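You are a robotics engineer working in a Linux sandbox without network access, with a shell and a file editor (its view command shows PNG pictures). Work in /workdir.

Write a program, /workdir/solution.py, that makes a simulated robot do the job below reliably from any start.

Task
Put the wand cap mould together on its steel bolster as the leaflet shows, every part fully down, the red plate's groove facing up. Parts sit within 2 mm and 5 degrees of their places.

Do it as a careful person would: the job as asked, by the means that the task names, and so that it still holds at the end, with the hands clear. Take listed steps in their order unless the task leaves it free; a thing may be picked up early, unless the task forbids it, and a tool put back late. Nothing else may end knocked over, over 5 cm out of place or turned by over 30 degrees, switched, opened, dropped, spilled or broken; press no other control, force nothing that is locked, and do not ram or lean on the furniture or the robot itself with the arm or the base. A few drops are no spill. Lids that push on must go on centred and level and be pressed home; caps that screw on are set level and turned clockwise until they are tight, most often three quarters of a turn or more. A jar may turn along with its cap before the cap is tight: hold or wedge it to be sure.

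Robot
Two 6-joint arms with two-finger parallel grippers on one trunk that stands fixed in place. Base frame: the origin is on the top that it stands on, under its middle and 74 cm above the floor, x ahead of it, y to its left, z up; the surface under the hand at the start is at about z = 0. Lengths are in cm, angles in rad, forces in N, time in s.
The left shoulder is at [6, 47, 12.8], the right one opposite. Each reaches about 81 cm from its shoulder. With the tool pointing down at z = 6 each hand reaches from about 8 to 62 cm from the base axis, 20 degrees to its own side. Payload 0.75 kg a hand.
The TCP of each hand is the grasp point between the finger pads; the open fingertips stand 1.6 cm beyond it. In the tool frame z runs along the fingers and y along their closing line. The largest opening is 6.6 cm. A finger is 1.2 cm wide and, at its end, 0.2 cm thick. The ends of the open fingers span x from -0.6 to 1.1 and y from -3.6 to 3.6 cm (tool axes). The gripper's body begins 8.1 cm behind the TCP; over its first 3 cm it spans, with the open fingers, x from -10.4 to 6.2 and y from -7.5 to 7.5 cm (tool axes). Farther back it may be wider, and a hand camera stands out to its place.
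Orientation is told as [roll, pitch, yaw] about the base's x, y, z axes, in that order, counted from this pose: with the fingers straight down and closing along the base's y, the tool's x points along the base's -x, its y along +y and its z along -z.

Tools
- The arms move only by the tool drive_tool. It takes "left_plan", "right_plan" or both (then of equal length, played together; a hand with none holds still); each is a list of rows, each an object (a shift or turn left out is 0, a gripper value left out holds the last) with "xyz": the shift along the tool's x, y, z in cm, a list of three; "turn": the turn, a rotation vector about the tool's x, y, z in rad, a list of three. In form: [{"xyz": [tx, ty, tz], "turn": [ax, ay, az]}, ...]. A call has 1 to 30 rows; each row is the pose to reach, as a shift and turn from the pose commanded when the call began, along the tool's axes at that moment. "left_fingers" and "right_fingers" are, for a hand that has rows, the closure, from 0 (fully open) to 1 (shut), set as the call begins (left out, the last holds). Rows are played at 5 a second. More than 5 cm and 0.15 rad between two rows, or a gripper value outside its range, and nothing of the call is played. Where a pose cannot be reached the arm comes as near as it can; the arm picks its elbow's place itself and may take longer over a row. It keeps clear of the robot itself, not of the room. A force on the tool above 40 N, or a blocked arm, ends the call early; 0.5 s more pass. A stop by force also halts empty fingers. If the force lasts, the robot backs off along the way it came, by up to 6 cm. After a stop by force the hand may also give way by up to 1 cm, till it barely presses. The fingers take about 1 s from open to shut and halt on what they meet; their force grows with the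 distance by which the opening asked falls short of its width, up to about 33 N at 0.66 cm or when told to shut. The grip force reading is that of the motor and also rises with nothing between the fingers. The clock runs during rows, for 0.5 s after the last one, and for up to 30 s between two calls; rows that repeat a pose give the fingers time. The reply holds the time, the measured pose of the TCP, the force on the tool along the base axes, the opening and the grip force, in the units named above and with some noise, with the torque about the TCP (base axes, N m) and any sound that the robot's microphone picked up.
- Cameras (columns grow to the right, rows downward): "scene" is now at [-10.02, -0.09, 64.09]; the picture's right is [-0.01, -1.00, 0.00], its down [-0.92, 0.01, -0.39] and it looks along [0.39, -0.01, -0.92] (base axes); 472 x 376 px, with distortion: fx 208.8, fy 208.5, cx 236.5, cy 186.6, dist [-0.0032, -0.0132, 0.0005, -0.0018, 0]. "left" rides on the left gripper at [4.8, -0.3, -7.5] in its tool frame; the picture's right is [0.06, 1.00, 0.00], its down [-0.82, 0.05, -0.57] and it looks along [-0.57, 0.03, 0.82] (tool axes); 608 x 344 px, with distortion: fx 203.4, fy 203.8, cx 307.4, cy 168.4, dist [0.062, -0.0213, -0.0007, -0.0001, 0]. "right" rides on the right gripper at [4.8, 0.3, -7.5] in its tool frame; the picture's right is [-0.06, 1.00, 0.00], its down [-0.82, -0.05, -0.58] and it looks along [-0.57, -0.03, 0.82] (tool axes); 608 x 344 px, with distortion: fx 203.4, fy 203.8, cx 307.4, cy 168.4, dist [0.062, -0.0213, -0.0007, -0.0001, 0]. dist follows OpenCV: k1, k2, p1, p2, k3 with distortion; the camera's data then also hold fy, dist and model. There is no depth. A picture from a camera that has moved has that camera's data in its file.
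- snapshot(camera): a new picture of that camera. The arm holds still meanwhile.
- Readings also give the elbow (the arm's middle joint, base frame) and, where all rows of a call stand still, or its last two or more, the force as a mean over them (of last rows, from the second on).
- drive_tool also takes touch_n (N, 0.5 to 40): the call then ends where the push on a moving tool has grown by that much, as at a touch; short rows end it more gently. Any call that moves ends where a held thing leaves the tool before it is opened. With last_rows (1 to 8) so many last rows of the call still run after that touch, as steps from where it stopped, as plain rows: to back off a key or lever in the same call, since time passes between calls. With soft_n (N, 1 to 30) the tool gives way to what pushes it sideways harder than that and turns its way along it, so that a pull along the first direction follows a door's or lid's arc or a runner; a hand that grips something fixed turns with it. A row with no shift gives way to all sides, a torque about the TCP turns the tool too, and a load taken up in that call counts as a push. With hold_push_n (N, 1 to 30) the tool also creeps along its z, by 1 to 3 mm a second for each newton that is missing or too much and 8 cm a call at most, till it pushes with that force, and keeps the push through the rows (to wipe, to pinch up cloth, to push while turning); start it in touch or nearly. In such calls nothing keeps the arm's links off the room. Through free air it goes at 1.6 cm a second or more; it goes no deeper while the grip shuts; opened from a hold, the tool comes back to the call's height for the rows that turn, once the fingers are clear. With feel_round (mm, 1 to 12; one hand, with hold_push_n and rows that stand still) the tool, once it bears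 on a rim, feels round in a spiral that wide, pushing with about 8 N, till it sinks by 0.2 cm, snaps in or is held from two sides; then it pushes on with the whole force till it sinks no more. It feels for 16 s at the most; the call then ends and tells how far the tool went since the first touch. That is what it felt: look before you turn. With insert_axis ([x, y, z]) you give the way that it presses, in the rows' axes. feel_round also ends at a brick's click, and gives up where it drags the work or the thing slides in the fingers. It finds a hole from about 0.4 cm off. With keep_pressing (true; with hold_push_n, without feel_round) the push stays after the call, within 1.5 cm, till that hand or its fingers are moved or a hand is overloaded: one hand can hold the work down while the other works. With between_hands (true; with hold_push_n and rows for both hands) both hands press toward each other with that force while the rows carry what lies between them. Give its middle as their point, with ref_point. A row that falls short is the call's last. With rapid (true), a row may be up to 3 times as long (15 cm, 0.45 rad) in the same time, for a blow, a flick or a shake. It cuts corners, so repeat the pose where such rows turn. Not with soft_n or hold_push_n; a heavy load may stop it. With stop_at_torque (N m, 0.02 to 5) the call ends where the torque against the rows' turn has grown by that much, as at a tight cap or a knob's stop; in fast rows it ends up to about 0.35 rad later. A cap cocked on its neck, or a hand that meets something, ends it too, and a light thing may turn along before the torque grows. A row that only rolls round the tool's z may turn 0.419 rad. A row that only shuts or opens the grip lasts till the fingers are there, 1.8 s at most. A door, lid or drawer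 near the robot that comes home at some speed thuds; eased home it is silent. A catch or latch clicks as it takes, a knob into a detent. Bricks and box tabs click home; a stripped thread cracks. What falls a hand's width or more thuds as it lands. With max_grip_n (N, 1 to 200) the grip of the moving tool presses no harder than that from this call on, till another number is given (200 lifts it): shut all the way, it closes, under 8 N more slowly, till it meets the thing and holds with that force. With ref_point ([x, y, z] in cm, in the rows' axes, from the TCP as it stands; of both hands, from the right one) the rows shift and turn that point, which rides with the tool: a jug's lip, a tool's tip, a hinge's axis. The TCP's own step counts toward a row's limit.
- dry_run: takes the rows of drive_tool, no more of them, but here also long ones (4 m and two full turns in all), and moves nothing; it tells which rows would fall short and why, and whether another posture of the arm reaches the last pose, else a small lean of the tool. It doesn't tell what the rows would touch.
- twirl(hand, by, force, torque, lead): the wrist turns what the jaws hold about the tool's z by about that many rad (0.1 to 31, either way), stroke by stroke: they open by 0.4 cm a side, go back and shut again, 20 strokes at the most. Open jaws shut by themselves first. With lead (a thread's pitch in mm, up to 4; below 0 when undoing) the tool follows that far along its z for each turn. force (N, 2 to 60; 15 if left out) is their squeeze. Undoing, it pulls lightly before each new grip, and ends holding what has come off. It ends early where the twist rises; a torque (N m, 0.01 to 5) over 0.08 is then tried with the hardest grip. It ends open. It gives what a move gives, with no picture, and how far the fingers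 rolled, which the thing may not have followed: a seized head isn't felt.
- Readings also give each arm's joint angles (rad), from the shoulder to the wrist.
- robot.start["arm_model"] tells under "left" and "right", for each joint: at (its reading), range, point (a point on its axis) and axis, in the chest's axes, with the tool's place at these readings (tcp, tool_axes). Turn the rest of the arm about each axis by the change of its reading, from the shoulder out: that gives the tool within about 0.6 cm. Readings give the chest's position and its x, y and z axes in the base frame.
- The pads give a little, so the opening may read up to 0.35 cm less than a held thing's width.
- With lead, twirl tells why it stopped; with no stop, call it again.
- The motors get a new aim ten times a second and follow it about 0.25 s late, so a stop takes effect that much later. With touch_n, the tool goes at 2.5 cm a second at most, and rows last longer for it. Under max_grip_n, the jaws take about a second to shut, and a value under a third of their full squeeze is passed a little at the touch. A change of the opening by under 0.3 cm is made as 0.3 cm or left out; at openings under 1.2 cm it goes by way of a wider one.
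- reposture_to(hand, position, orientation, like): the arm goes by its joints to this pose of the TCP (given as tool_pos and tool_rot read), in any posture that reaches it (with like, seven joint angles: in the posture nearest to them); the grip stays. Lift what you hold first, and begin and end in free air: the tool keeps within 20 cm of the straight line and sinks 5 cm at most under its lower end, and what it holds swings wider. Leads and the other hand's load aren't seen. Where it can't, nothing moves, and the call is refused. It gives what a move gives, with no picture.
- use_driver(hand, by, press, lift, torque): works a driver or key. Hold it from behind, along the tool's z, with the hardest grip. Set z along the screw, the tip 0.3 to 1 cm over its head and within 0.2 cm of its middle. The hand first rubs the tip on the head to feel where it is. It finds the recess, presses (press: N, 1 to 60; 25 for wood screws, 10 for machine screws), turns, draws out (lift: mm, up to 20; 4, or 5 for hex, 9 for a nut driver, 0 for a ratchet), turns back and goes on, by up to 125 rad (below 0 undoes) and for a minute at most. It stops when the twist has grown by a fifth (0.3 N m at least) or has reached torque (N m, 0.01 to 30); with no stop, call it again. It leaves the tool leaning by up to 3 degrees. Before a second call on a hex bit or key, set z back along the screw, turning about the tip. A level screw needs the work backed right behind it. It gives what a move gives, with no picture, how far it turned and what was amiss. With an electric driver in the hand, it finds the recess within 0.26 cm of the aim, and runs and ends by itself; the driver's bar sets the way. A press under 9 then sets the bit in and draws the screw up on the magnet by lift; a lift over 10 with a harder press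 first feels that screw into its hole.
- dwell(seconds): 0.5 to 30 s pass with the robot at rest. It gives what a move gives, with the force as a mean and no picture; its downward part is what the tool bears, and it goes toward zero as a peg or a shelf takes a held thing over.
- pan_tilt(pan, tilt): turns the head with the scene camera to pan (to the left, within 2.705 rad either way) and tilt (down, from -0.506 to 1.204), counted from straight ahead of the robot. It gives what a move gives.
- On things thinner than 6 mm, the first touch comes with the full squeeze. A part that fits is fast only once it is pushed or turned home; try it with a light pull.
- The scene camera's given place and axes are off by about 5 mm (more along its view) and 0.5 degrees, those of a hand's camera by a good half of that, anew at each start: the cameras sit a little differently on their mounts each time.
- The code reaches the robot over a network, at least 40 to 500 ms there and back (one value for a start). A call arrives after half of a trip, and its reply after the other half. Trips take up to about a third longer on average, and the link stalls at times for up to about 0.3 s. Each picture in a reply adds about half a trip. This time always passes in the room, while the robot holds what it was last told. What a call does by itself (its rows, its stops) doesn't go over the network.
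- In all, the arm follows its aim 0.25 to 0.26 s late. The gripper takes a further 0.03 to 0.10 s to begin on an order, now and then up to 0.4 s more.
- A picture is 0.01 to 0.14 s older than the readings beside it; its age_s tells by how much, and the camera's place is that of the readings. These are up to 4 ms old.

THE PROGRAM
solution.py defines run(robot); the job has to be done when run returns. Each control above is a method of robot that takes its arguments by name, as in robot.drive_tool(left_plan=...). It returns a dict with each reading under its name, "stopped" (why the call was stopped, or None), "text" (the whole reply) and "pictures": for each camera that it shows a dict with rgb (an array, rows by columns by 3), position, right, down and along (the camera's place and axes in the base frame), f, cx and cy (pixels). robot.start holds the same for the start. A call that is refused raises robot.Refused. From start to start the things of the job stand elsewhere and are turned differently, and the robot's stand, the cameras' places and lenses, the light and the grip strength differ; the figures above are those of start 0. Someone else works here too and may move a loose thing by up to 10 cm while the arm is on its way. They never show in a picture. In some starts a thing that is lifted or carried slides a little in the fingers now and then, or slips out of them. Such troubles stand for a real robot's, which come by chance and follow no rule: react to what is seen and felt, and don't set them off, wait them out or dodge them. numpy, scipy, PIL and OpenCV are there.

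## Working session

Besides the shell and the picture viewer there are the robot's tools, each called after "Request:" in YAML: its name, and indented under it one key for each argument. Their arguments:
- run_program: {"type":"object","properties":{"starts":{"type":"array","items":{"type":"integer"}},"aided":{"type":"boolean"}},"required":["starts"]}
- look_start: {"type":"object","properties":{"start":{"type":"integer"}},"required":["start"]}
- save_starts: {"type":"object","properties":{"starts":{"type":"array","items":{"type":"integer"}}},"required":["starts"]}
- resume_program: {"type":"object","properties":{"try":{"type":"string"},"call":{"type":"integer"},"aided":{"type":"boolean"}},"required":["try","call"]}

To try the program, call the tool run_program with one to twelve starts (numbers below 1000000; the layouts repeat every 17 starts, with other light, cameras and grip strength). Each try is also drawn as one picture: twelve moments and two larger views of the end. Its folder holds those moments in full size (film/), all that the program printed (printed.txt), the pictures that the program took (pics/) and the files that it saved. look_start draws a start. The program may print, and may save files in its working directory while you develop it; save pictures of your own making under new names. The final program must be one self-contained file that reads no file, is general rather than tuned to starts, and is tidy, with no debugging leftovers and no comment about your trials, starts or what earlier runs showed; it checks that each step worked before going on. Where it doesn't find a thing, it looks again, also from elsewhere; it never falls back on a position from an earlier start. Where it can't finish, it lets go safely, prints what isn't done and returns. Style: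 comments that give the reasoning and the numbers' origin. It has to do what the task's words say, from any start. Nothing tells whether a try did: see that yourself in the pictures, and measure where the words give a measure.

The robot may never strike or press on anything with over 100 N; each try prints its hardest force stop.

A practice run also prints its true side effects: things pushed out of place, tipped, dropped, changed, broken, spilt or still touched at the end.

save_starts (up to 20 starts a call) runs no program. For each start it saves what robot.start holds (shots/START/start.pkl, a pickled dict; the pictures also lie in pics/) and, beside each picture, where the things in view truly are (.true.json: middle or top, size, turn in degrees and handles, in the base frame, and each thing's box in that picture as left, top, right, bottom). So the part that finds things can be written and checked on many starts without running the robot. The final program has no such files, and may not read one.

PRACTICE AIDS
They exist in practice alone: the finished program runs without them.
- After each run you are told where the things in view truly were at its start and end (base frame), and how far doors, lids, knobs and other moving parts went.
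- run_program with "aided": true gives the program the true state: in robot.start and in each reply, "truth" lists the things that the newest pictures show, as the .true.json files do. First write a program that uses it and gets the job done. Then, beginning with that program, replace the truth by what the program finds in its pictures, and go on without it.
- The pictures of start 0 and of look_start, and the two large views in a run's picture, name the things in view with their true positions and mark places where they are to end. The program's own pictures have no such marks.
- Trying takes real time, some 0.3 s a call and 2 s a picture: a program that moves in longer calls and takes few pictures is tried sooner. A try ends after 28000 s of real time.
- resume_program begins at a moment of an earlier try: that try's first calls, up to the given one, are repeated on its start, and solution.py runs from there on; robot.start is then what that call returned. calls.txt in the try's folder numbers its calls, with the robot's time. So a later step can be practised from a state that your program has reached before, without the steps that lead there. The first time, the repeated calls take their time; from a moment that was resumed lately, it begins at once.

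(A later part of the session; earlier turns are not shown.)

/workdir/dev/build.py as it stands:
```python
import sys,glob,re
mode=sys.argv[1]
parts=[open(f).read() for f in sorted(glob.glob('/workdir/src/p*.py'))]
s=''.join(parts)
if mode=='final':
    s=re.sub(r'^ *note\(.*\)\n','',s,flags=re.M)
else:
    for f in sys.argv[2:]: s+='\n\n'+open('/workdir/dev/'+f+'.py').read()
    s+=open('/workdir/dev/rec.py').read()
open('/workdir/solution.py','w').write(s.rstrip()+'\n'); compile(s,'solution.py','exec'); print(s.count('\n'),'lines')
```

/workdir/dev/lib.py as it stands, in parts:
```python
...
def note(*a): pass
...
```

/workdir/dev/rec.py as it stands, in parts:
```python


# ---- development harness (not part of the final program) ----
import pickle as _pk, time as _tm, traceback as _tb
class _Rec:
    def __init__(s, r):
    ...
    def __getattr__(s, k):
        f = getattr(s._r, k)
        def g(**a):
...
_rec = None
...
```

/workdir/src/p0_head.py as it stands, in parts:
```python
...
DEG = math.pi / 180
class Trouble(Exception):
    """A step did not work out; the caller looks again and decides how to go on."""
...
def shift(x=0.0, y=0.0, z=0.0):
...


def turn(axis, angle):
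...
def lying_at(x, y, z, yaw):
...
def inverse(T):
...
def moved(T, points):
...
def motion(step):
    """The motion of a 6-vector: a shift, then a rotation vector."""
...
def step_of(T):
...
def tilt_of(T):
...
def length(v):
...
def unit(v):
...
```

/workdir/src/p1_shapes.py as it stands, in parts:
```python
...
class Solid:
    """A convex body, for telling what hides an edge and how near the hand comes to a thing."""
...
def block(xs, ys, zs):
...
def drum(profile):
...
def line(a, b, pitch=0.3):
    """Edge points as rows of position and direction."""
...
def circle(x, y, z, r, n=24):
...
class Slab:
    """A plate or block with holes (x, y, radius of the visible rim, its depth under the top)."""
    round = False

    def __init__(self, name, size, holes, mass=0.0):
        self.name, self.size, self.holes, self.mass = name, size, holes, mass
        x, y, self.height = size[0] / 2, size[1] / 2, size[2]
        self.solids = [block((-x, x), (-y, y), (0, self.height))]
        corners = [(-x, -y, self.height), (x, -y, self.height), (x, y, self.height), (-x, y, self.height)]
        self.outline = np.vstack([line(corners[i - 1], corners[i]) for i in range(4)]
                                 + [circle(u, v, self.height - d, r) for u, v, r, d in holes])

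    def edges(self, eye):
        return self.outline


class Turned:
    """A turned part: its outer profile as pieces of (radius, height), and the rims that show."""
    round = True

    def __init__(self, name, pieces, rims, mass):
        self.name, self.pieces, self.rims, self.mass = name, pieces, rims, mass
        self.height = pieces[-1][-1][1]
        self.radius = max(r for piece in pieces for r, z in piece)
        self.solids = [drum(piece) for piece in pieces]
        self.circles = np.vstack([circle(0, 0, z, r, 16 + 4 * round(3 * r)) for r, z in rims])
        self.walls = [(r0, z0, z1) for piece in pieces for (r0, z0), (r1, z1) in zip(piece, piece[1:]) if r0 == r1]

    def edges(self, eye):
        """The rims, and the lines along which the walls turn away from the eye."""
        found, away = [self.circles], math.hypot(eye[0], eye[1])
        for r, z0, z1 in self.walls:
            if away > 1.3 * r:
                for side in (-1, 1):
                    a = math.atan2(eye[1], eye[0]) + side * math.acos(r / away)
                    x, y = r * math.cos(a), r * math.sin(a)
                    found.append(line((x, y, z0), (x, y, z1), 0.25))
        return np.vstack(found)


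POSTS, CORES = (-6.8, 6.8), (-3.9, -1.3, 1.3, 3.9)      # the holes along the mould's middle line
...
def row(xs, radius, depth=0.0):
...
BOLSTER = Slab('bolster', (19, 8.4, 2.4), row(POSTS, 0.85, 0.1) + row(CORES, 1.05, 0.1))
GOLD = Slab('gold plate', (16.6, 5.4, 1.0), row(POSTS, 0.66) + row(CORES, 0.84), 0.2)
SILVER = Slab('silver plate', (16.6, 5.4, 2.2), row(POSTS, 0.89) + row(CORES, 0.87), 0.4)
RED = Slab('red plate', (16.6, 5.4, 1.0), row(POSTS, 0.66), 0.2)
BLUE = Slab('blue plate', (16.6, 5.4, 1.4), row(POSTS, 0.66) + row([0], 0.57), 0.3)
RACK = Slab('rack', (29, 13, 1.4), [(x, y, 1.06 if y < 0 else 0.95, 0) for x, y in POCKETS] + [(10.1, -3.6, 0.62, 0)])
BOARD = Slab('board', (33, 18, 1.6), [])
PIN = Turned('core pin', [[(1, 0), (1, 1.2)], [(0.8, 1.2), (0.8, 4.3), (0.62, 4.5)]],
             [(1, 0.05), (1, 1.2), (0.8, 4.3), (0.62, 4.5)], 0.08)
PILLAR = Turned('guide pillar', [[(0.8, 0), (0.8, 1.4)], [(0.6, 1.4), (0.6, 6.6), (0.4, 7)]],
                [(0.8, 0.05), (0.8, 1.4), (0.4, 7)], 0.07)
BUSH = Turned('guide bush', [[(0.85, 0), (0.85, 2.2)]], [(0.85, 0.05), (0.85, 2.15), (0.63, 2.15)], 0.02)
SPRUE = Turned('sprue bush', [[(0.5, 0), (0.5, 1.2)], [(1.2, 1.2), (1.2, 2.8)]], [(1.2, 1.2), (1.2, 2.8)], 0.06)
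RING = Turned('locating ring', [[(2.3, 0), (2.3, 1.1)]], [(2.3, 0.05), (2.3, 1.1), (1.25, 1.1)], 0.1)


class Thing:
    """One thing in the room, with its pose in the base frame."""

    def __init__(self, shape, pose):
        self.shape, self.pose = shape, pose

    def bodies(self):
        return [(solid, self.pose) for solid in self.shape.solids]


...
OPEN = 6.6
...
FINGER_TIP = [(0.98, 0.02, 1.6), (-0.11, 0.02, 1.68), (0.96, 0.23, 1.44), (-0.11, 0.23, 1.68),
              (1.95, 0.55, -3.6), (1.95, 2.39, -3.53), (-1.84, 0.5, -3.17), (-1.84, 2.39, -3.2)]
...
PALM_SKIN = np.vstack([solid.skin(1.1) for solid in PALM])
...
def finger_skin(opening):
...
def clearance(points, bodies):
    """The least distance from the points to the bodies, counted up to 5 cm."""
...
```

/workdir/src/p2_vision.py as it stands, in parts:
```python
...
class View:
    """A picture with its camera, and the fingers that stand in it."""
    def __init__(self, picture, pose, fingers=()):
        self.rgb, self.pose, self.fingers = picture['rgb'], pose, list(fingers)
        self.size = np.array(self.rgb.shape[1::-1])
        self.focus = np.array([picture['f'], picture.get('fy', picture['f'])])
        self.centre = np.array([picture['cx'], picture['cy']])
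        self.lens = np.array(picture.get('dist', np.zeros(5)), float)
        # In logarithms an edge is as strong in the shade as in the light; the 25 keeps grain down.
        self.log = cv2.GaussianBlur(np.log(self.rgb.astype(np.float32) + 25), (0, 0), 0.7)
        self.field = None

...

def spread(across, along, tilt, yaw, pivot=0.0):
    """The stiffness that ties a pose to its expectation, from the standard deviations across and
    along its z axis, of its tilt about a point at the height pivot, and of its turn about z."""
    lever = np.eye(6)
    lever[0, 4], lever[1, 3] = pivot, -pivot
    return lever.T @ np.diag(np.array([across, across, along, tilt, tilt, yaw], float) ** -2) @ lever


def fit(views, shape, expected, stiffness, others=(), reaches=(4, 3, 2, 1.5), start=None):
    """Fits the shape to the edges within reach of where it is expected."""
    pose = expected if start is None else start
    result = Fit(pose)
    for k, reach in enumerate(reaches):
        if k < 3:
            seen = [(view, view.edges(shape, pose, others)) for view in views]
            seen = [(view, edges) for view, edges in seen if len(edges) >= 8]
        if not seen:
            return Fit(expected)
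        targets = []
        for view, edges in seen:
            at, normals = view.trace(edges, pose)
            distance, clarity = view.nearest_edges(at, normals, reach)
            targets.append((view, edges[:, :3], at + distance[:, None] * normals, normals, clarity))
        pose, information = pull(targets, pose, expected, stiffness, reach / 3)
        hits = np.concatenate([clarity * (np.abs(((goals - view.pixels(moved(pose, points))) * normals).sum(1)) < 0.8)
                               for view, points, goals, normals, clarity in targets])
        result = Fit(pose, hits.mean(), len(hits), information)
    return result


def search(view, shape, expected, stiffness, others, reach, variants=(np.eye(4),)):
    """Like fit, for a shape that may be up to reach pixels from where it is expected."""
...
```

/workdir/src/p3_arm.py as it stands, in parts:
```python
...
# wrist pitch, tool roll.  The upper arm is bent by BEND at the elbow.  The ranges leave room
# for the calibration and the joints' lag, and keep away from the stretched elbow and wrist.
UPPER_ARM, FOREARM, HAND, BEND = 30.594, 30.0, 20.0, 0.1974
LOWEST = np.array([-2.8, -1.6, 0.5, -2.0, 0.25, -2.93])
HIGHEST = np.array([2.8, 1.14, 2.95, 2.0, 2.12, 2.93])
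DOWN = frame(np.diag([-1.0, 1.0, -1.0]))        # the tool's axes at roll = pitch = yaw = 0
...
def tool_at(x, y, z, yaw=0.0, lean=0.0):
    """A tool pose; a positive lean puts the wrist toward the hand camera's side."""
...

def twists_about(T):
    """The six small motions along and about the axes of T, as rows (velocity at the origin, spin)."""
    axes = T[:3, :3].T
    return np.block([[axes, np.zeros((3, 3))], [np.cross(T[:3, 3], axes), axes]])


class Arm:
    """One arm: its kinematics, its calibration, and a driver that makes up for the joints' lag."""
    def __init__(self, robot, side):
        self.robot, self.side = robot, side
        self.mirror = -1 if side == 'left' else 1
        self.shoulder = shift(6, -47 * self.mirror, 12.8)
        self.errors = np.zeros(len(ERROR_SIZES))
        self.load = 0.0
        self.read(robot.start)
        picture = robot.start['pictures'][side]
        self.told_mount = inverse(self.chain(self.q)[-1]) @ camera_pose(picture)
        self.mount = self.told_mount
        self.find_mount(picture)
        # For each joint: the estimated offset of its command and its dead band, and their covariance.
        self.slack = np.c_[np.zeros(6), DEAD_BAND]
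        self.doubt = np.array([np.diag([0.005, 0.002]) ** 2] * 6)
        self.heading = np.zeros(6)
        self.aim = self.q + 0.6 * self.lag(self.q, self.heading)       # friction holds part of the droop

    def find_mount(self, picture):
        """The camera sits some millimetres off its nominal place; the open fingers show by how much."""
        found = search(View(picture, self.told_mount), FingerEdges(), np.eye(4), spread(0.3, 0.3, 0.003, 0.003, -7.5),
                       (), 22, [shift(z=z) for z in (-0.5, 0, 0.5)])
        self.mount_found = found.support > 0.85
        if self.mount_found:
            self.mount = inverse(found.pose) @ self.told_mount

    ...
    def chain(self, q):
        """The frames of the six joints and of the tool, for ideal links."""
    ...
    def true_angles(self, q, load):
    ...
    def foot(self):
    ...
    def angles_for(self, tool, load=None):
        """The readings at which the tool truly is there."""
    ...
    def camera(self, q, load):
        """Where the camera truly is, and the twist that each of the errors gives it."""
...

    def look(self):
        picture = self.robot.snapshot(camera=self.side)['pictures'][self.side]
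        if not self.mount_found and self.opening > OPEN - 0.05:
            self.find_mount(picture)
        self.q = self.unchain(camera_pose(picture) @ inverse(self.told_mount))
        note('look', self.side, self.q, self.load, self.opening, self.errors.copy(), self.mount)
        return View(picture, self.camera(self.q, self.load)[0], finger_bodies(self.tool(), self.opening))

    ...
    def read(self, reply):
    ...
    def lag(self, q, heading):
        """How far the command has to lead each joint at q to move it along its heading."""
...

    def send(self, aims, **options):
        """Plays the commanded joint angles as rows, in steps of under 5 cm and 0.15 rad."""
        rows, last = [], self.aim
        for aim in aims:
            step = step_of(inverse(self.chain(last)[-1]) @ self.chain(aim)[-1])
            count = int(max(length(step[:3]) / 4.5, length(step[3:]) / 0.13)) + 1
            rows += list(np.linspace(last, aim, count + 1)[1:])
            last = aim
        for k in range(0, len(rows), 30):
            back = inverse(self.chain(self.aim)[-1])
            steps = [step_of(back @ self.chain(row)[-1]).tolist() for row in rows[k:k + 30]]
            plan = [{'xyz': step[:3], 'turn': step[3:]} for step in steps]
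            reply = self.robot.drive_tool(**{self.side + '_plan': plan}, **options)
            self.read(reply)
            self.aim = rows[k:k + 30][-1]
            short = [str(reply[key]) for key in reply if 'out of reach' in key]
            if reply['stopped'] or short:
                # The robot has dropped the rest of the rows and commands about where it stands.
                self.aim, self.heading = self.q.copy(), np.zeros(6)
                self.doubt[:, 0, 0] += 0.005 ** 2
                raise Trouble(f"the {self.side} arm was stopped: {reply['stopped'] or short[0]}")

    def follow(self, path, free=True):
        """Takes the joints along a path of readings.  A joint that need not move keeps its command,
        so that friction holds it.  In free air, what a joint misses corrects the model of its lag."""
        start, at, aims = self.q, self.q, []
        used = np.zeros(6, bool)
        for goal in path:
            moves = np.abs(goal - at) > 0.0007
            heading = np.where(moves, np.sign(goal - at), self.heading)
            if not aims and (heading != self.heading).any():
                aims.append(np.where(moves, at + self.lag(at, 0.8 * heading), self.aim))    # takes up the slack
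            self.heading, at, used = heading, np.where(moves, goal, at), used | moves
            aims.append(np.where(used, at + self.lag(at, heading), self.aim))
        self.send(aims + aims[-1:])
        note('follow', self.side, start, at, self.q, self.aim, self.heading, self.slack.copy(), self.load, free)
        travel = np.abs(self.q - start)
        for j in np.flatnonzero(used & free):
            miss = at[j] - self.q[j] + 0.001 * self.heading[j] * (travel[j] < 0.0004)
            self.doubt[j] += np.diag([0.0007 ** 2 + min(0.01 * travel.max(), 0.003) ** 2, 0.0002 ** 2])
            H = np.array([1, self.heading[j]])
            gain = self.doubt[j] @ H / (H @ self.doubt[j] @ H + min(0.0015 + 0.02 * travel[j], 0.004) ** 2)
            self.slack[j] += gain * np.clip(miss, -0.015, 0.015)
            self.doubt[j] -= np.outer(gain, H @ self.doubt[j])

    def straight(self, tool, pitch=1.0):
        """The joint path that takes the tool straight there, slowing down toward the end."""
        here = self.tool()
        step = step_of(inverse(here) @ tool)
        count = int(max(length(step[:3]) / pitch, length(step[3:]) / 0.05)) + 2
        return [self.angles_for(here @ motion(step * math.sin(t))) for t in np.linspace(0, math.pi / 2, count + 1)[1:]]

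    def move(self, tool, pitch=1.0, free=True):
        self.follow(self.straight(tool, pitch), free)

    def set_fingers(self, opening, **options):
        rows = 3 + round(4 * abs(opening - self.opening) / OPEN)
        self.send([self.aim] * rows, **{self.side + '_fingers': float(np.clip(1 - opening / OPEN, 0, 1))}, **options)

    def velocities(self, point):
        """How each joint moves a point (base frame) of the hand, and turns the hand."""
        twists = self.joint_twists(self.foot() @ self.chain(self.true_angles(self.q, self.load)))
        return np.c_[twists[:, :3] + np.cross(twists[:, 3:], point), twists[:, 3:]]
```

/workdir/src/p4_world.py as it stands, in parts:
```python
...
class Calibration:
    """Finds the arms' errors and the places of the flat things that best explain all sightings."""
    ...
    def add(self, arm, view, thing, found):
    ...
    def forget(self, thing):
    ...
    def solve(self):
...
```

```bash
cd /workdir/src; python - <<'E'
s=open('p3_arm.py').read()
s=s.replace("""# for the calibration and the joints' lag, and keep away from the stretched elbow and wrist.""","""# for the joints' lag and keep away from the stretched elbow and wrist; past a waist angle of
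# 1.35, dry_run reports that the arm would meet the robot's body.""")
s=s.replace("""LOWEST = np.array([-2.8, -1.6, 0.5, -2.0, 0.25, -2.93])
HIGHEST = np.array([2.8, 1.14, 2.95, 2.0, 2.12, 2.93])""","""LOWEST = np.array([-1.3, -1.6, 0.45, -2.4, 0.2, -3.0])
HIGHEST = np.array([1.335, 1.18, 2.95, 2.4, 2.15, 3.0])""")
s=s.replace('''def twists_about(T):''','''def leeway(q):
    """How far the joints are from the nearest end of their ranges."""
    return min((q - LOWEST).min(), (HIGHEST - q).min())


def twists_about(T):''')
a=s.index("    def send(self"); b=s.index("    def follow(self")
s=s[:a]+'''    def plan_of(self, aims):
        back = inverse(self.chain(self.aim)[-1])
        steps = [step_of(back @ self.chain(aim)[-1]).tolist() for aim in aims]
        return {self.side + '_plan': [{'xyz': step[:3], 'turn': step[3:]} for step in steps]}

    def can_follow(self, path):
        """Asks the robot whether the path keeps clear of its own body and its other arm."""
        path = [path[k] for k in np.unique(np.linspace(0, len(path) - 1, 24).round().astype(int))]
        reply = self.robot.dry_run(**self.plan_of([q + self.lag(q, 0) for q in path]))
        return not any('fall short' in key for key in reply)

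    def send(self, aims, **options):
        """Plays the commanded joint angles as rows, in steps of under 5 cm and 0.15 rad."""
        rows, last = [], self.aim
        for aim in aims:
            step = step_of(inverse(self.chain(last)[-1]) @ self.chain(aim)[-1])
            count = int(max(length(step[:3]) / 4.5, length(step[3:]) / 0.13)) + 1
            rows += list(np.linspace(last, aim, count + 1)[1:])
            last = aim
        for k in range(0, len(rows), 30):
            reply = self.robot.drive_tool(**self.plan_of(rows[k:k + 30]), **options)
            self.read(reply)
            self.aim = rows[k:k + 30][-1]
            short = [str(reply[key]) for key in reply if 'out of reach' in key]
            if reply['stopped'] or short:
                # The robot has dropped the rest of the rows and commands about where it stands.
                self.aim, self.heading = self.q.copy(), np.zeros(6)
                self.doubt[:, 0, 0] += 0.005 ** 2
                raise Trouble(f"the {self.side} arm was stopped: {reply['stopped'] or short[0]}")

'''+s[b:]
a=s.index("    def straight(self")
s=s[:a]+'''    def move(self, tool, pitch=1.0, free=True):
        """Takes the tool straight there, slowing down toward the end."""
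        here = self.tool()
        step = step_of(inverse(here) @ tool)
        count = int(max(length(step[:3]) / pitch, length(step[3:]) / 0.05)) + 2
        shares = np.sin(np.linspace(0, math.pi / 2, count + 1)[1:])
        self.follow([self.angles_for(here @ motion(step * share)) for share in shares], free)

    def step_down(self, tool, free=True):
        """One short step.  The shoulder never goes back: crossing its dead band, which is worth
        2 cm at the tool, would upset the other joints."""
        q = self.angles_for(tool)
        if self.heading[1] > 0 and q[1] - self.q[1] > -0.012:
            q[1] = max(q[1], self.q[1])
        self.follow([q], free)

    def set_fingers(self, opening):
        rows = 3 + round(4 * abs(opening - self.opening) / OPEN)
        self.send([self.aim] * rows, **{self.side + '_fingers': float(np.clip(1 - opening / OPEN, 0, 1))})


'''
s=s.replace("spread(0.3, 0.3, 0.003, 0.003, -7.5)","spread([0.3] * 3 + [0.003] * 3, self.told_mount)")
s=s.replace("        self.load = 0.0\n","        self.load = 0.0\n        self.held, self.grip = None, None       # the thing in the fingers and its pose in the tool frame\n")
s=s.replace('''    def look(self):''','''    def look(self):''')
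open('p3_arm.py','w').write(s)
s=open('p2_vision.py').read()
a=s.index("def spread("); b=s.index("def fit(")
s=s[:a]+'''def spread(deviations, about=np.eye(4)):
    """The stiffness that ties a pose to its expectation, from the standard deviations of its
    shifts along, and turns about, the axes of a frame within the shape."""
    back = about[:3, :3].T
    lever = np.block([[back, back @ np.cross(np.eye(3), about[:3, 3]).T], [np.zeros((3, 3)), back]])
    return lever.T @ np.diag(np.array(deviations, float) ** -2) @ lever


'''+s[b:]
open('p2_vision.py','w').write(s)
s=open('p1_shapes.py').read()
s=s.replace('''    def __init__(self, name, size, holes, mass=0.0):
        self.name, self.size, self.holes, self.mass = name, size, holes, mass
        x, y, self.height = size[0] / 2, size[1] / 2, size[2]
        self.solids = [block((-x, x), (-y, y), (0, self.height))]
''','''    def __init__(self, name, size, holes, mass=0.0, hold=0.0):
        self.name, self.size, self.holes, self.mass, self.hold = name, size, holes, mass, hold
        x, y, self.height = size[0] / 2, size[1] / 2, size[2]
        self.width = size[1]
        self.solids = [block((-x, x), (-y, y), (0, self.height))]
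        self.skin = self.solids[0].skin(0.9)
''')
s=s.replace('''    def __init__(self, name, pieces, rims, mass):
        self.name, self.pieces, self.rims, self.mass = name, pieces, rims, mass
''','''    def __init__(self, name, pieces, rims, mass, hold):
        self.name, self.pieces, self.rims, self.mass, self.hold = name, pieces, rims, mass, hold
        self.width = 2 * max(r for r, z in pieces[-1])
''')
s=s.replace('''        self.circles = np''','''        self.skin = np.vstack([solid.skin(0.6) for solid in self.solids])
        self.circles = np''')
for a,b in [("row(CORES, 0.84), 0.2)","row(CORES, 0.84), 0.2, 0.95)"),("row(CORES, 0.87), 0.4)","row(CORES, 0.87), 0.4, 1.4)"),("row(POSTS, 0.66), 0.2)","row(POSTS, 0.66), 0.2, 0.95)"),("row([0], 0.57), 0.3)","row([0], 0.57), 0.3, 1.05)"),
 ("(0.62, 4.5)], 0.08)","(0.62, 4.5)], 0.08, 3.3)"),("(0.4, 7)], 0.07)","(0.4, 7)], 0.07, 5.3)"),("(0.63, 2.15)], 0.02)","(0.63, 2.15)], 0.02, 1.8)"),("(1.2, 2.8)], 0.06)","(1.2, 2.8)], 0.06, 2.25)"),("(1.25, 1.1)], 0.1)","(1.25, 1.1)], 0.1, 0.95)"),
 ("(0.6, 6.6), (0.4, 7)","(0.6, 6.3), (0.4, 7)")]:
    assert a in s,a; s=s.replace(a,b)
open('p1_shapes.py','w').write(s)
E
cat > p5_plan.py <<'E'
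# ----------------------------------------------------------------------------------------------
# Planning: what stands in the way, how to get somewhere, where to look from, how to grip
# ----------------------------------------------------------------------------------------------

TABLE = (block((-60, 120), (-120, 120), (-5, 0)), np.eye(4))
# The trunk with its foot, and round each shoulder the room that the robot's guard keeps free.
ROBOT = [(drum([(6, 0), (6, 2), (3.5, 3), (3.5, 60)]), np.eye(4))] + [
    (drum([(10.5, 0), (10.5, 17)]), shift(6, y)) for y in (-47, 47)]
FOREARM_SKIN = np.vstack([circle(0, 0, -z, 3.2, 8)[:, :3] for z in np.arange(-3, 16, 2.0)])
PINCH = np.array([0.42, 0, 0.9])        # the middle of the pads' last 1.5 cm, where things are held
HOVER = 4.5                             # the open hand takes its last look this far above its grip


def opening_for(shape):
    return min(OPEN, shape.width + 1.4)


def hand_hold(shape, around, lean, deeper=0.0):
    """The tool's pose in the frame of the shape that it grips."""
    return tool_at(0, 0, shape.hold, around, lean) @ shift(*-PINCH) @ shift(z=deeper)


class Planner:
    def __init__(self, robot):
        self.arms = [Arm(robot, 'right'), Arm(robot, 'left')]
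        self.things = []
        self.screens = []       # bodies that stand in the way but are never fitted

    def bodies(self, *but):
        held = [arm.held for arm in self.arms]
        return [body for thing in self.things if thing not in but and thing not in held for body in thing.bodies()]

    def hand_points(self, arm, q, opening, grip=None, shape=None):
        frames = arm.foot() @ arm.chain(arm.true_angles(q, arm.load))
        skin = [PALM_SKIN, finger_skin(opening)] + ([] if grip is None else [moved(grip, shape.skin)])
        return np.vstack([moved(frames[-1], np.vstack(skin)), moved(frames[3], FOREARM_SKIN)])

    def room(self, arm, q, opening, *but):
        """The empty hand's clearance at these joint angles."""
        return clearance(self.hand_points(arm, q, opening), self.bodies(*but) + self.screens + ROBOT + [TABLE])

    # Travelling

    def routes(self, arm, goal):
        """Joint paths to the goal that keep clear of things, the lowest and shortest first."""
        shape = arm.held and arm.held.shape
        bodies = self.bodies() + self.screens + ROBOT + [TABLE]

        def points(q):
            return self.hand_points(arm, q, arm.opening, arm.grip, shape)

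        def raised(q, height):
            rise = max(0.0, height - points(q)[:, 2].min())
            above = arm.angles_for(shift(z=rise) @ arm.tool(q))
            return above if leeway(above) > 0 else q - (0, rise / 50, 0, 0, 0, 0)

        def leg(a, b):
            count = max(np.abs(b - a).max() / 0.09, length((arm.tool(a) - arm.tool(b))[:3, 3]) / 2.5)
            shares = (1 - np.cos(np.linspace(0, math.pi, int(1.3 * count) + 3)[1:])) / 2
            return [a + (b - a) * share for share in shares] if count > 0.05 else []

        end = arm.angles_for(goal)
        at_ends = [0.75 * clearance(points(q), bodies) for q in (arm.q, end)]
        near = length((arm.tool() - goal)[:3, 3]) < 9 and np.abs(end - arm.q).max() < 0.7
        # A loose part that has not been seen stands 4.5 cm high at most, so crossings stay above that.
        for height, inward in [(0, 0)] * near + [(6.5, 0), (10, 0), (10, 0.5), (14, 0), (14, 1), (20, 1)]:
            a, b = raised(arm.q, height), raised(end, height)
            middle = raised((a + b) / 2 + inward * np.array([0, -0.35, 0.5, 0, -0.15, 0]), height)
            if not inward and length(middle - (a + b) / 2) < 0.02:
                across = leg(a, b)
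            else:
                across = leg(a, middle) + leg(middle, b)
            path = leg(arm.q, a) + across + leg(b, end) + [end]

            def needed(q):
                gone = [length((arm.tool(q) - T)[:3, 3]) + 8 * np.abs(q - r).max() for T, r in ((arm.tool(), arm.q), (goal, end))]
                return min(2.0, *(room - 0.1 + 0.15 * way for room, way in zip(at_ends, gone)))

            if leeway(middle) > -0.01 and all(clearance(points(q), bodies) > needed(q) for q in path[::2]):
                yield path

    def travel(self, arm, goal):
        for other in self.arms:
            if other is not arm and length((other.tool() - self.rest(other))[:3, 3]) > 6:
                self.drive(other, self.rest(other))
        self.drive(arm, goal)

    def drive(self, arm, goal):
        for path in itertools.islice(self.routes(arm, goal), 3):
            if arm.can_follow(path):
                return arm.follow(path)
        raise Trouble(f'no clear way for the {arm.side} arm')

    @staticmethod
    def rest(arm):
        """Where an arm waits, out of the other's way and of the scene camera's view of the table."""
        return tool_at(24, -56 * arm.mirror, 22, -0.4 * arm.mirror)

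    # Looking

    def vantages(self, arm, point, distance, slant, bearing=None):
        """Tool poses from which the camera sees the point, that far off and about that far from
        straight above; the handiest first.  bearing is the wanted way from the point to the camera."""
        options = []
        # The fingers cover the sides of the picture's lower half, and with a load its middle too.
        spots = [(0, -0.42), (-0.55, -0.5), (0.55, -0.5)] + [(0, 0.0)] * (arm.held is None)
        rays = unit(np.array([(x, y, 1) for x, y in spots])) @ arm.mount[:3, :3].T
        for yaw, lean, ray in itertools.product(np.arange(-180, 180, 20) * DEG, np.array([-30, -18, -5, 10, 25]) * DEG, rays):
            tool = tool_at(0, 0, 0, yaw, lean)
            way = tool[:3, :3] @ ray
            tool[:3, 3] = point - distance * way - tool[:3, :3] @ arm.mount[:3, 3]
            q = arm.angles_for(tool)
            if leeway(q) > 0.03:
                cost = 6 * abs(math.acos(-way[2]) - slant) + 0.6 * np.abs(q - arm.q).max() + 2 * max(0, 0.9 - q[2])
                if bearing is not None:
                    cost += 1.5 * (1 + unit(way[:2]) @ bearing)
                options.append((cost, tool, q))
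        for cost, tool, q in sorted(options, key=lambda option: option[0]):
            points = self.hand_points(arm, q, arm.opening, arm.grip, arm.held and arm.held.shape)
            if points[:, 2].min() > 5.5 and clearance(points, self.bodies() + self.screens + ROBOT) > 1.6:
                yield tool

    # Gripping

    def reach_cost(self, arm, thing, tool, opening, rise):
        """What speaks against bringing the hand straight down to this pose; None if it cannot be."""
        low, high = arm.angles_for(tool), arm.angles_for(shift(z=rise) @ tool)
        if min(leeway(low), leeway(high)) < 0.01 or abs(low[5] - high[5]) > 1:
            return None
        if self.room(arm, low, opening, thing) < 0.08:
            return None
        # The fingertips end just above what the thing rests on; what counts is the room beside them.
        room = min(self.room(arm, low + (high - low) * up / rise, opening, thing) for up in (0.8, 0.5 * rise, rise))
        if room < 0.15:
            return None
        return (3 * max(0, 0.9 - room) + 2 * max(0, 1.15 - min(low[2], high[2]))
                + 2 * max(0, 0.2 - min(leeway(low), leeway(high))) + 0.05 * abs(low[5]))

    def picks(self, arm, thing, lean):
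        """The cheapest way to grip the thing at this lean to its axis, as (cost, hand_hold)."""
        shape, found = thing.shape, []
        level = math.atan2(thing.pose[2, 1], thing.pose[2, 0])      # turned so, the fingers close level
        for around in level + np.arange(0, 360, 15) * DEG if shape.round else (0, math.pi):
            for deeper in (0, -0.2, -0.4):
                hold = hand_hold(shape, around, lean, deeper)
                tool = thing.pose @ hold
                if tool[2, 2] > -0.58 or abs(tool[2, 1]) > (0.4 if shape is RING else 0.13):
                    break
                cost = self.reach_cost(arm, thing, tool, opening_for(shape), HOVER)
                if cost is not None:
                    found.append((cost - 2 * deeper + 3 * abs(tool[2, 1]), hold))
                    break
                if leeway(arm.angles_for(tool)) < 0.01:
                    break
        return min(found, key=lambda option: option[0], default=None)

    def puts(self, arm, thing, grip, goal, rise):
        """The cheapest of the goal's equal turns about its axis, as (cost, pose)."""
        shape, found = thing.shape, []
        turns = np.arange(0, 360, 15) * DEG if shape.round else (0, math.pi)
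        for pose in (goal @ turn('z', angle) for angle in turns):
            tool = pose @ inverse(grip)
            if tool[2, 2] < -0.58 and abs(tool[2, 1]) < 0.2:
                # A part may be let go a little above its place, where the fingers would touch down first.
                lift = max(0.0, goal[2, 3] + shape.sunk + 0.2 - moved(tool, FINGER_TIP[:2])[:, 2].min())
                cost = self.reach_cost(arm, thing, shift(z=lift) @ tool, min(OPEN, shape.width + 0.9), max(rise - lift, 2))
                if cost is not None:
                    found.append((cost, pose))
        return min(found, key=lambda option: option[0], default=None)

    def transfer(self, thing, goal, rise):
        """The best (arm, hand_hold) that takes the thing from where it is to the goal, or None."""
        found = []
        upright = tilt_of(thing.pose) < 50 * DEG and tilt_of(goal) < 50 * DEG
        leans = (-12, -20, -27, -4, -35, 6, 16, 26, -44, 36, 45) if upright else range(-175, 180, 5)
        for arm, lean in itertools.product(self.arms, np.array(leans) * DEG):
            # From 12 degrees the camera sees a held part from nearly above, and still sees its lower end.
            cost = 1.5 * abs(lean + 12 * DEG) * upright + 0.01 * length((thing.pose - arm.shoulder)[:2, 3])
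            if found and cost > min(option[0] for option in found):
                continue
            pick = self.picks(arm, thing, lean)
            put = pick and self.puts(arm, thing, inverse(pick[1]), goal, rise)
            if put:
                found.append((cost + pick[0] + put[0], arm, pick[1]))
        return min(found, key=lambda option: option[0])[1:] if found else None

    def free_spots(self, thing):
        """Places on the mat with room all round, in easy reach and near the thing."""
        bodies, spots = self.bodies(thing) + self.screens + ROBOT, []
        for x, y in itertools.product(np.arange(13, 42, 2.0), np.arange(-48, 49, 2.0)):
            room = clearance(moved(shift(x, y), thing.shape.skin[::3]), bodies)
            if room > 2:
                spots.append((0.03 * length(thing.pose[:2, 3] - (x, y)) - room + 0.1 * max(0, 19 - x), x, y))
        chosen = []
        for cost, x, y in sorted(spots):
            if all(math.hypot(x - u, y - v) > 5 for u, v in chosen):
                chosen.append((x, y))
        return chosen[:8]


E
cat > p7_job.py <<'E'
# ----------------------------------------------------------------------------------------------
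# The job
# ----------------------------------------------------------------------------------------------

class Seat:
    """Where a part belongs on the bolster, and the heights of the rims that it must pass."""

    def __init__(self, shape, x, z, gates):
        self.shape, self.x, self.z, self.gates, self.thing = shape, x, z, gates, None


def leaflet():
    """The steps in the leaflet's order.  The bolster's holes go down to 0.8, so the pillars
    end at 7.8 and the pins at 5.3; the plates' tops follow from their thicknesses."""
    return ([Seat(PILLAR, x, 0.8, [2.4]) for x in POSTS] + [Seat(PIN, x, 0.8, [2.4]) for x in CORES]
            + [Seat(GOLD, 0, 2.4, [7.8, 5.3]), Seat(SILVER, 0, 3.4, [7.8, 5.3])]
            + [Seat(BUSH, x, 3.4, [7.8, 5.6]) for x in POSTS]
            + [Seat(RED, 0, 5.6, [7.8]), Seat(BLUE, 0, 6.6, [7.8]), Seat(SPRUE, 0, 6.8, [8.0]), Seat(RING, 0, 8.0, [9.6])])


class Job(Finder):
    def __init__(self, robot):
        super().__init__(robot)
        self.seats = leaflet()

    def place_of(self, seat, bolster=None):
        return (self.bolster.pose if bolster is None else bolster) @ shift(seat.x, 0, seat.z)

    # Picking up

    def pick(self, thing, goal, rise):
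        """Grips the thing so that it can be put at the goal, and lifts it."""
        shape = thing.shape
        for _ in range(4):
            plan = self.transfer(thing, goal, rise)
            if plan is None:
                raise Trouble(f'no grip takes the {shape.name} to its place')
            arm, hold = plan
            planned = thing.pose
            note('plan', shape.name, arm.side, planned, hold)
            if arm.opening < OPEN - 0.3:
                arm.set_fingers(OPEN)
            self.travel(arm, shift(z=HOVER) @ planned @ hold)
            self.relocate(arm, thing)
            if length(step_of(inverse(planned) @ thing.pose) * (1, 1, 1, 8, 8, 8 * (not shape.round))) < 0.7:
                break
        arm.set_fingers(opening_for(shape))
        self.reach_down(arm, thing.pose @ hold)
        before = thing.pose
        self.relocate(arm, thing)
        if length((thing.pose - before)[:2, 3]) > 0.15:
            arm.move(shift(z=0.8) @ arm.tool(), 0.4)
            self.reach_down(arm, thing.pose @ hold)
        arm.set_fingers(0)
        note('shut', shape.name, arm.opening)
        if abs(arm.opening + 0.12 - shape.width) > 0.3:
            arm.set_fingers(opening_for(shape))
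            raise Trouble(f'the fingers did not close on the {shape.name}')
        self.calibration.forget(thing)
        arm.held, arm.grip, arm.load = thing, inverse(arm.tool()) @ thing.pose, shape.mass
        arm.move(shift(z=3.5) @ arm.tool(), 0.5, free=False)
        self.see_grip(arm, arm.look())
        return arm

    def reach_down(self, arm, tool):
        """Brings the open hand down to its grip, in ever shorter steps that keep it in line."""
        if arm.tool()[2, 3] - tool[2, 3] > 2.8:
            arm.move(shift(z=2.2) @ tool)
        for _ in range(10):
            miss = (arm.tool() - tool)[:3, 3]
            if miss[2] < 0.1 and length(miss[:2]) < 0.08:
                break
            arm.step_down(shift(z=max(0, miss[2] - np.clip(0.5 * miss[2], 0.25, 0.7))) @ tool)
        note('reached', miss)

    # Putting down

    def lower(self, arm, goal, gates, end):
        """Lowers the held thing along the goal's axis till it is at most end above the goal, or
        does not get on.  Before each gate it waits till it is in line.  Returns the height left."""
        waits, wanted, bias = 0, None, np.zeros(2)
        for _ in range(45):
            miss = (arm.tool() @ arm.grip - goal)[:3, 3]
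            height, astray = miss[2], length(miss[:2])
            behind = 0 if wanted is None else height - wanted
            note('lower', miss, behind)
            # The arm presses with about 4 N for each cm that it is behind, once the load is off it.
            if height < end or behind > 0.9 + 2.5 * arm.load:
                break
            gap = min([height - gate for gate in gates if height > gate - 0.4], default=height - end + 0.5)
            step = np.clip(0.5 * (gap - 0.2), 0.3, 0.9)
            if 0.05 < gap < 0.55 and astray > 0.08 and waits < 4:
                step, waits = 0.04, waits + 1
            free = height - step > max(gates) - 0.1
            if not free:
                bias = np.clip(bias - 0.4 * miss[:2], -0.25, 0.25)
            wanted = height - step if free or wanted is None else min(height, wanted) - step
            arm.step_down(shift(*bias, wanted) @ goal @ inverse(arm.grip), free)
        return height

    def let_go(self, arm, pose):
        """Opens the fingers and lifts them off the thing, which is then taken to be at pose."""
        thing, tool = arm.held, arm.tool()
        arm.held, arm.grip, arm.load, thing.pose = None, None, 0.0, pose
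        arm.follow([arm.q + (0, 0.001, 0, 0, 0, 0)], free=False)        # takes the push off
        arm.set_fingers(min(OPEN, thing.shape.width + 0.9))
        arm.look()
        self.lift_clear(arm, tool)

    def lift_clear(self, arm, tool):
        """Lifts the empty hand straight up from the given pose, above all that stands near it."""
        tips = moved(tool, PINCH)
        tops = [moved(pose, solid.corners) for solid, pose in self.bodies()]
        top = max([P[:, 2].max() for P in tops if length(P.mean(0)[:2] - tips[:2]) < 4], default=0)
        arm.move(shift(z=max(3.0, top + 2.5 - tips[2])) @ tool, 0.6)
        arm.set_fingers(OPEN)

    def insert(self, arm, seat):
        """Brings the held part over its seat and lowers it in."""
        thing, shape = arm.held, seat.shape
        gates = [gate - seat.z for gate in seat.gates]
        rise = gates[0] + 1.8
        for offset in [(0, 0), (0, 0), (0.13, 0), (-0.13, 0), (0, 0.13), (0, -0.13)]:
            put = self.puts(arm, thing, arm.grip, self.place_of(seat), rise)
            if put is None:
                raise Trouble(f'the {shape.name} cannot be put in as it is held')
            spin = inverse(self.place_of(seat)) @ put[1]
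            over = shift(z=rise) @ put[1] @ inverse(arm.grip)
            # A plate hides the whole mould from the camera unless it is held to one side.
            aside = np.zeros(3) if shape.round else self.bolster.pose[:3, 1] * -6 * np.sign(self.bolster.pose[0, 1])
            self.travel(arm, shift(*aside) @ shift(z=0.7 * (not shape.round)) @ over)
            view = arm.look()
            self.see_grip(arm, view)
            goal = shift(*offset) @ self.place_of(seat, self.see_mould(arm, view)) @ spin
            if not shape.round:
                self.travel(arm, shift(z=rise) @ goal @ inverse(arm.grip))
                self.see_grip(arm, arm.look())
            tips = moved(goal @ inverse(arm.grip), FINGER_TIP[:2])[:, 2].min()
            end = max(0.1, goal[2, 3] + shape.sunk + 0.3 - tips)
            height = self.lower(arm, goal, gates, end)
            note('lowered', shape.name, height, end, gates)
            if height < max(gates[-1] - 0.55, end + 0.2):
                return self.let_go(arm, goal)
            arm.look()
            arm.move(shift(z=rise) @ goal @ inverse(arm.grip), 0.5, free=False)
        raise Trouble(f'the {shape.name} does not go in')

    def set_down(self, arm, goal):
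        thing = arm.held
        put = self.puts(arm, thing, arm.grip, goal, HOVER)
        if put is None:
            raise Trouble(f'the {thing.shape.name} cannot be set down as it is held')
        self.travel(arm, shift(z=HOVER) @ put[1] @ inverse(arm.grip))
        self.see_grip(arm, arm.look())
        self.lower(arm, put[1], [0.0], -0.3)
        self.let_go(arm, put[1])

    def stand_up(self, thing):
        """Moves a part that cannot go straight to its seat to a better place, upright if it can."""
        for x, y in self.free_spots(thing):
            goal = shift(x, y)
            if self.transfer(thing, goal, HOVER):
                return self.set_down(self.pick(thing, goal, HOVER), goal)
        raise Trouble(f'the {thing.shape.name} cannot be stood up')

    def mount(self, seat):
        shape = seat.shape
        taken = [other.thing for other in self.seats]
        thing = min((t for t in self.things if t.shape is shape and t not in taken),
                    key=lambda t: length((t.pose - self.bolster.pose)[:2, 3]))
        rise = seat.gates[0] - seat.z + 1.8
        if tilt_of(thing.pose) > 50 * DEG or not self.transfer(thing, self.place_of(seat), rise):
            self.stand_up(thing)
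        arm = self.pick(thing, self.place_of(seat), rise)
        self.insert(arm, seat)
        seat.thing = thing
        self.inspect(arm, seat)

    def inspect(self, arm, seat):
        thing = seat.thing
        top = moved(self.place_of(seat), (0, 0, seat.shape.height))
        self.travel(arm, next(self.vantages(arm, top, 14 if seat.shape.round else 17, 35 * DEG)))
        view = arm.look()
        goal = self.place_of(seat, self.see_mould(arm, view))
        fits = [fit([view], seat.shape, goal, spread([0.04, 0.04, 1, 0.03, 0.03, 0.01]), self.bodies(thing), start=goal @ shift(z=z))
                for z in (0, 0.4, 0.8, 1.3)]
        found = max(fits, key=lambda f: f.support)
        note('fit', 'seat', seat.shape.name, found.pose, found.support, step_of(inverse(goal) @ found.pose))
        thing.pose = self.place_of(seat)

    def run(self):
        self.survey()
        for seat in self.seats:
            self.mount(seat)


def run(robot):
    Job(robot).run()
E
cat > p6_find.py <<'E'
# ----------------------------------------------------------------------------------------------
# Finding things
# ----------------------------------------------------------------------------------------------

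class Finder(Planner):
    def __init__(self, robot):
        super().__init__(robot)
        self.robot = robot
        self.calibration = Calibration(self.arms)
        self.bolster = None

    def sight(self, arm):
        """Takes a picture, and calibrates the arm by all flat things in it."""
        view = arm.look()
        for thing in sorted(self.things, key=lambda t: t is not self.bolster):
            shape = thing.shape
            if shape.round or shape is BOARD or tilt_of(thing.pose) > 0.01:
                continue
            if len(view.edges(shape, thing.pose, self.bodies(thing))) < 0.4 * len(shape.outline):
                continue
            if length((view.pose - thing.pose)[:3, 3]) > 36:
                continue
            # The first sighting may be 45 px off, by 6 degrees and 1 cm of the readings.
            count = self.calibration.count(arm)
            rough = count < 3 or thing not in self.calibration.marks
            variants = [lying_at(0, 0, z, a * DEG) for z in (-1, 0, 1) for a in (-4, 0, 4)] if rough else [np.eye(4)]
            found = search(view, shape, thing.pose, spread([2, 2, 2, 0.1, 0.1, 0.1]), self.bodies(thing),
                           45 if count < 2 else 22 if rough else 14, variants)
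            note('fit', 'cal', shape.name, found.pose, found.support, step_of(inverse(thing.pose) @ found.pose))
            if found.support > 0.85 and found.count > 70:
                self.calibration.add(arm, view, thing, found)
                self.calibration.solve()
                view = arm.view_of(view.picture)
        return view

    def calibrate(self, arm):
        """Seven views of the bolster, in postures as different as the job will need."""
        for (x, y, z), yaw, lean in [((-3, -3, 16), 0, -10), ((0, 0, 14), -45, -25), ((0, 0, 13), -80, -25), ((0, -5, 12), -75, -18),
                                     ((-5, -4, 14), 30, 0), ((-3, -10, 14), 80, 0), ((-9, -8, 15), 0, 5)]:
            tool = tool_at(self.bolster.pose[0, 3] + x, self.bolster.pose[1, 3] + y * arm.mirror, z, yaw * arm.mirror * DEG, lean * DEG)
            q = arm.angles_for(tool)
            if leeway(q) > 0.03 and self.room(arm, q, OPEN) > 3:
                self.travel(arm, tool)
                self.sight(arm)

    def relocate(self, arm, thing):
        """Finds the thing again from close by."""
        view = arm.look()
        flat = tilt_of(thing.pose) < 0.01
        tilt = 0.006 if flat else 0.1
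        found = search(view, thing.shape, thing.pose, spread([0.6, 0.6, 0.15 if flat else 0.4, tilt, tilt, 0.05], shift(z=thing.shape.hold)), self.bodies(thing), 14)
        note('fit', 'pre', thing.shape.name, found.pose, found.support, step_of(inverse(thing.pose) @ found.pose))
        if found.support < 0.35:
            raise Trouble(f'the {thing.shape.name} is not where it was')
        thing.pose = found.pose

    def see_grip(self, arm, view):
        """Measures how the held thing sits in the fingers."""
        thing = arm.held
        if arm.opening < thing.shape.width - 0.45:
            raise Trouble(f'the {thing.shape.name} has slipped out')
        pinch = inverse(arm.grip) @ shift(*PINCH)
        expected = arm.tool() @ arm.grip
        found = search(view, thing.shape, expected, spread([0.15, 0.06, 0.15, 0.01, 0.03, 0.01], pinch), (), 5)
        note('fit', 'grip', thing.shape.name, found.pose, found.support, step_of(inverse(expected @ pinch) @ found.pose @ pinch))
        arm.grip = inverse(arm.tool()) @ found.pose
        view.fingers += [(solid, found.pose) for solid in thing.shape.solids]

    def see_mould(self, arm, view):
        """The bolster's pose as this very picture has it, whatever error the calibration has left."""
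        thing = self.bolster
        found = search(view, BOLSTER, thing.pose, spread([0.15, 0.15, 0.25, 0.005, 0.005, 0.006]), self.bodies(thing), 6)
        note('fit', 'mould', 'bolster', found.pose, found.support, step_of(inverse(thing.pose) @ found.pose), found.count)
        return found.pose


E
python - <<'E'
s=open('/workdir/src/p3_arm.py').read()
s=s.replace("""        note('look', self.side, self.q, self.load, self.opening, self.errors.copy(), self.mount)
        return View(""","""        return self.view_of(picture)

    def view_of(self, picture):
        note('look', self.side, self.q, self.load, self.opening, self.errors.copy(), self.mount)
        return View(""")
open('/workdir/src/p3_arm.py','w').write(s)
s=open('/workdir/src/p2_vision.py').read()
s=s.replace("self.rgb, self.pose, self.fingers = picture['rgb'], pose, list(fingers)","self.picture, self.rgb, self.pose, self.fingers = picture, picture['rgb'], pose, list(fingers)")
open('/workdir/src/p2_vision.py','w').write(s)
s=open('/workdir/src/p1_shapes.py').read()
s=s.replace("    round = False\n","    round, sunk = False, 0.0\n").replace("    round = True\n","    round, sunk = True, 0.0\n")
s=s.replace("\n\nclass Thing:","BUSH.sunk = 2.2\n\n\nclass Thing:")
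open('/workdir/src/p1_shapes.py','w').write(s)
E
cat > /workdir/dev/aid.py <<'E'
SHAPES={'mould bolster':BOLSTER,'gold stripper plate':GOLD,'silver cavity plate':SILVER,'red runner plate':RED,'blue top plate':BLUE,'core pin':PIN,'guide pillar':PILLAR,'guide bush':BUSH,'sprue bush':SPRUE,'locating ring':RING,'plate board':BOARD,'core rack':RACK}
def true_poses(t):
    sh=SHAPES[t['name']]; c=np.array(t['centre']); tl=t['tilt']*DEG
    if t['tilt']==0: return [lying_at(c[0],c[1],t['foot_top_z'][0],t['yaw']*DEG)]
    if not sh.round: return [lying_at(*c,t['yaw']*DEG)@turn('y',s*tl)@shift(z=-sh.height/2) for s in(-1,1)]
    return [lying_at(*c,a*DEG)@turn('y',tl)@shift(z=-sh.height/2) for a in range(0,360,10)]
def aided_survey(self):
    for arm in self.arms: self.drive(arm,self.rest(arm))
    r=self.robot.snapshot(camera='scene'); note('scene'); seen={}
    def merge(tr):
        for t in tr or (): seen.setdefault((t['name'],tuple(t['centre'])),t)
    merge(r['truth']); merge(self.robot.start['truth'])
    def build():
        for k,t in seen.items():
            if t['name'] in SHAPES and 'thing' not in t:
                t['thing']=Thing(SHAPES[t['name']],true_poses(t)[0]); self.things.append(t['thing'])
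    self.screens=[(block((-21,21),(-1,1),(0,26)),lying_at(42,2,0,-88*DEG))][:0]
    build(); self.bolster=[t for t in self.things if t.shape is BOLSTER][0]; B0=self.bolster.pose
    for arm in self.arms[::-1]:
        self.calibrate(arm)
        for x,y,z,yaw,lean in ([(33,25,15,0,-22),(31,38,15,0,-15),(20,18,16,30,-20)] if arm.side=='left' else [(22,-14,18,0,-25),(38,-16,18,-60,-25),(33,-26,17,0,-25),(43,-32,18,0,-25),(33,-44,18,0,-25),(21,-30,19,0,-30)]):
            try: self.travel(arm,tool_at(x,y,z,yaw*DEG,lean*DEG)); self.sight(arm)
            except Trouble as e: print(e)
    for k,a,r in _rec.log: merge(r.get('truth'))
    build(); D=self.bolster.pose@inverse(B0); note('gauge',D)
    for k,t in seen.items():
        if t['name']=='mould leaflet': self.screens=[(Solid([(x,y,z) for x in(-21,21) for y,z in((-9.6,0),(9.6,0),(9.6,26.5),(2,26.5))]),lying_at(*t['centre'][:2],0,t['yaw']*DEG))]
        if 'thing' in t and t['thing'] not in self.calibration.marks: t['thing'].pose=D@t['thing'].pose
    for k,t in seen.items():
        if 'thing' in t and t['tilt']:
            th=t['thing']; p=D[:3,:3]@t['centre']+D[:3,3]; arm=self.arms[int(p[1]>3)]
            self.travel(arm,next(self.vantages(arm,p,16 if th.shape.round else 22,25*DEG))); v=arm.look()
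            f=max((fit([v],th.shape,D@P,spread([.2,.2,.15,.05,.05,.05]),[]) for P in true_poses(t)),key=lambda f:f.support); th.pose=f.pose; note('fit','tilted',th.shape.name,f.pose,f.support)
Job.survey=aided_survey
E
cd /workdir; python dev/build.py dev aid
```

```text
1272 lines
```

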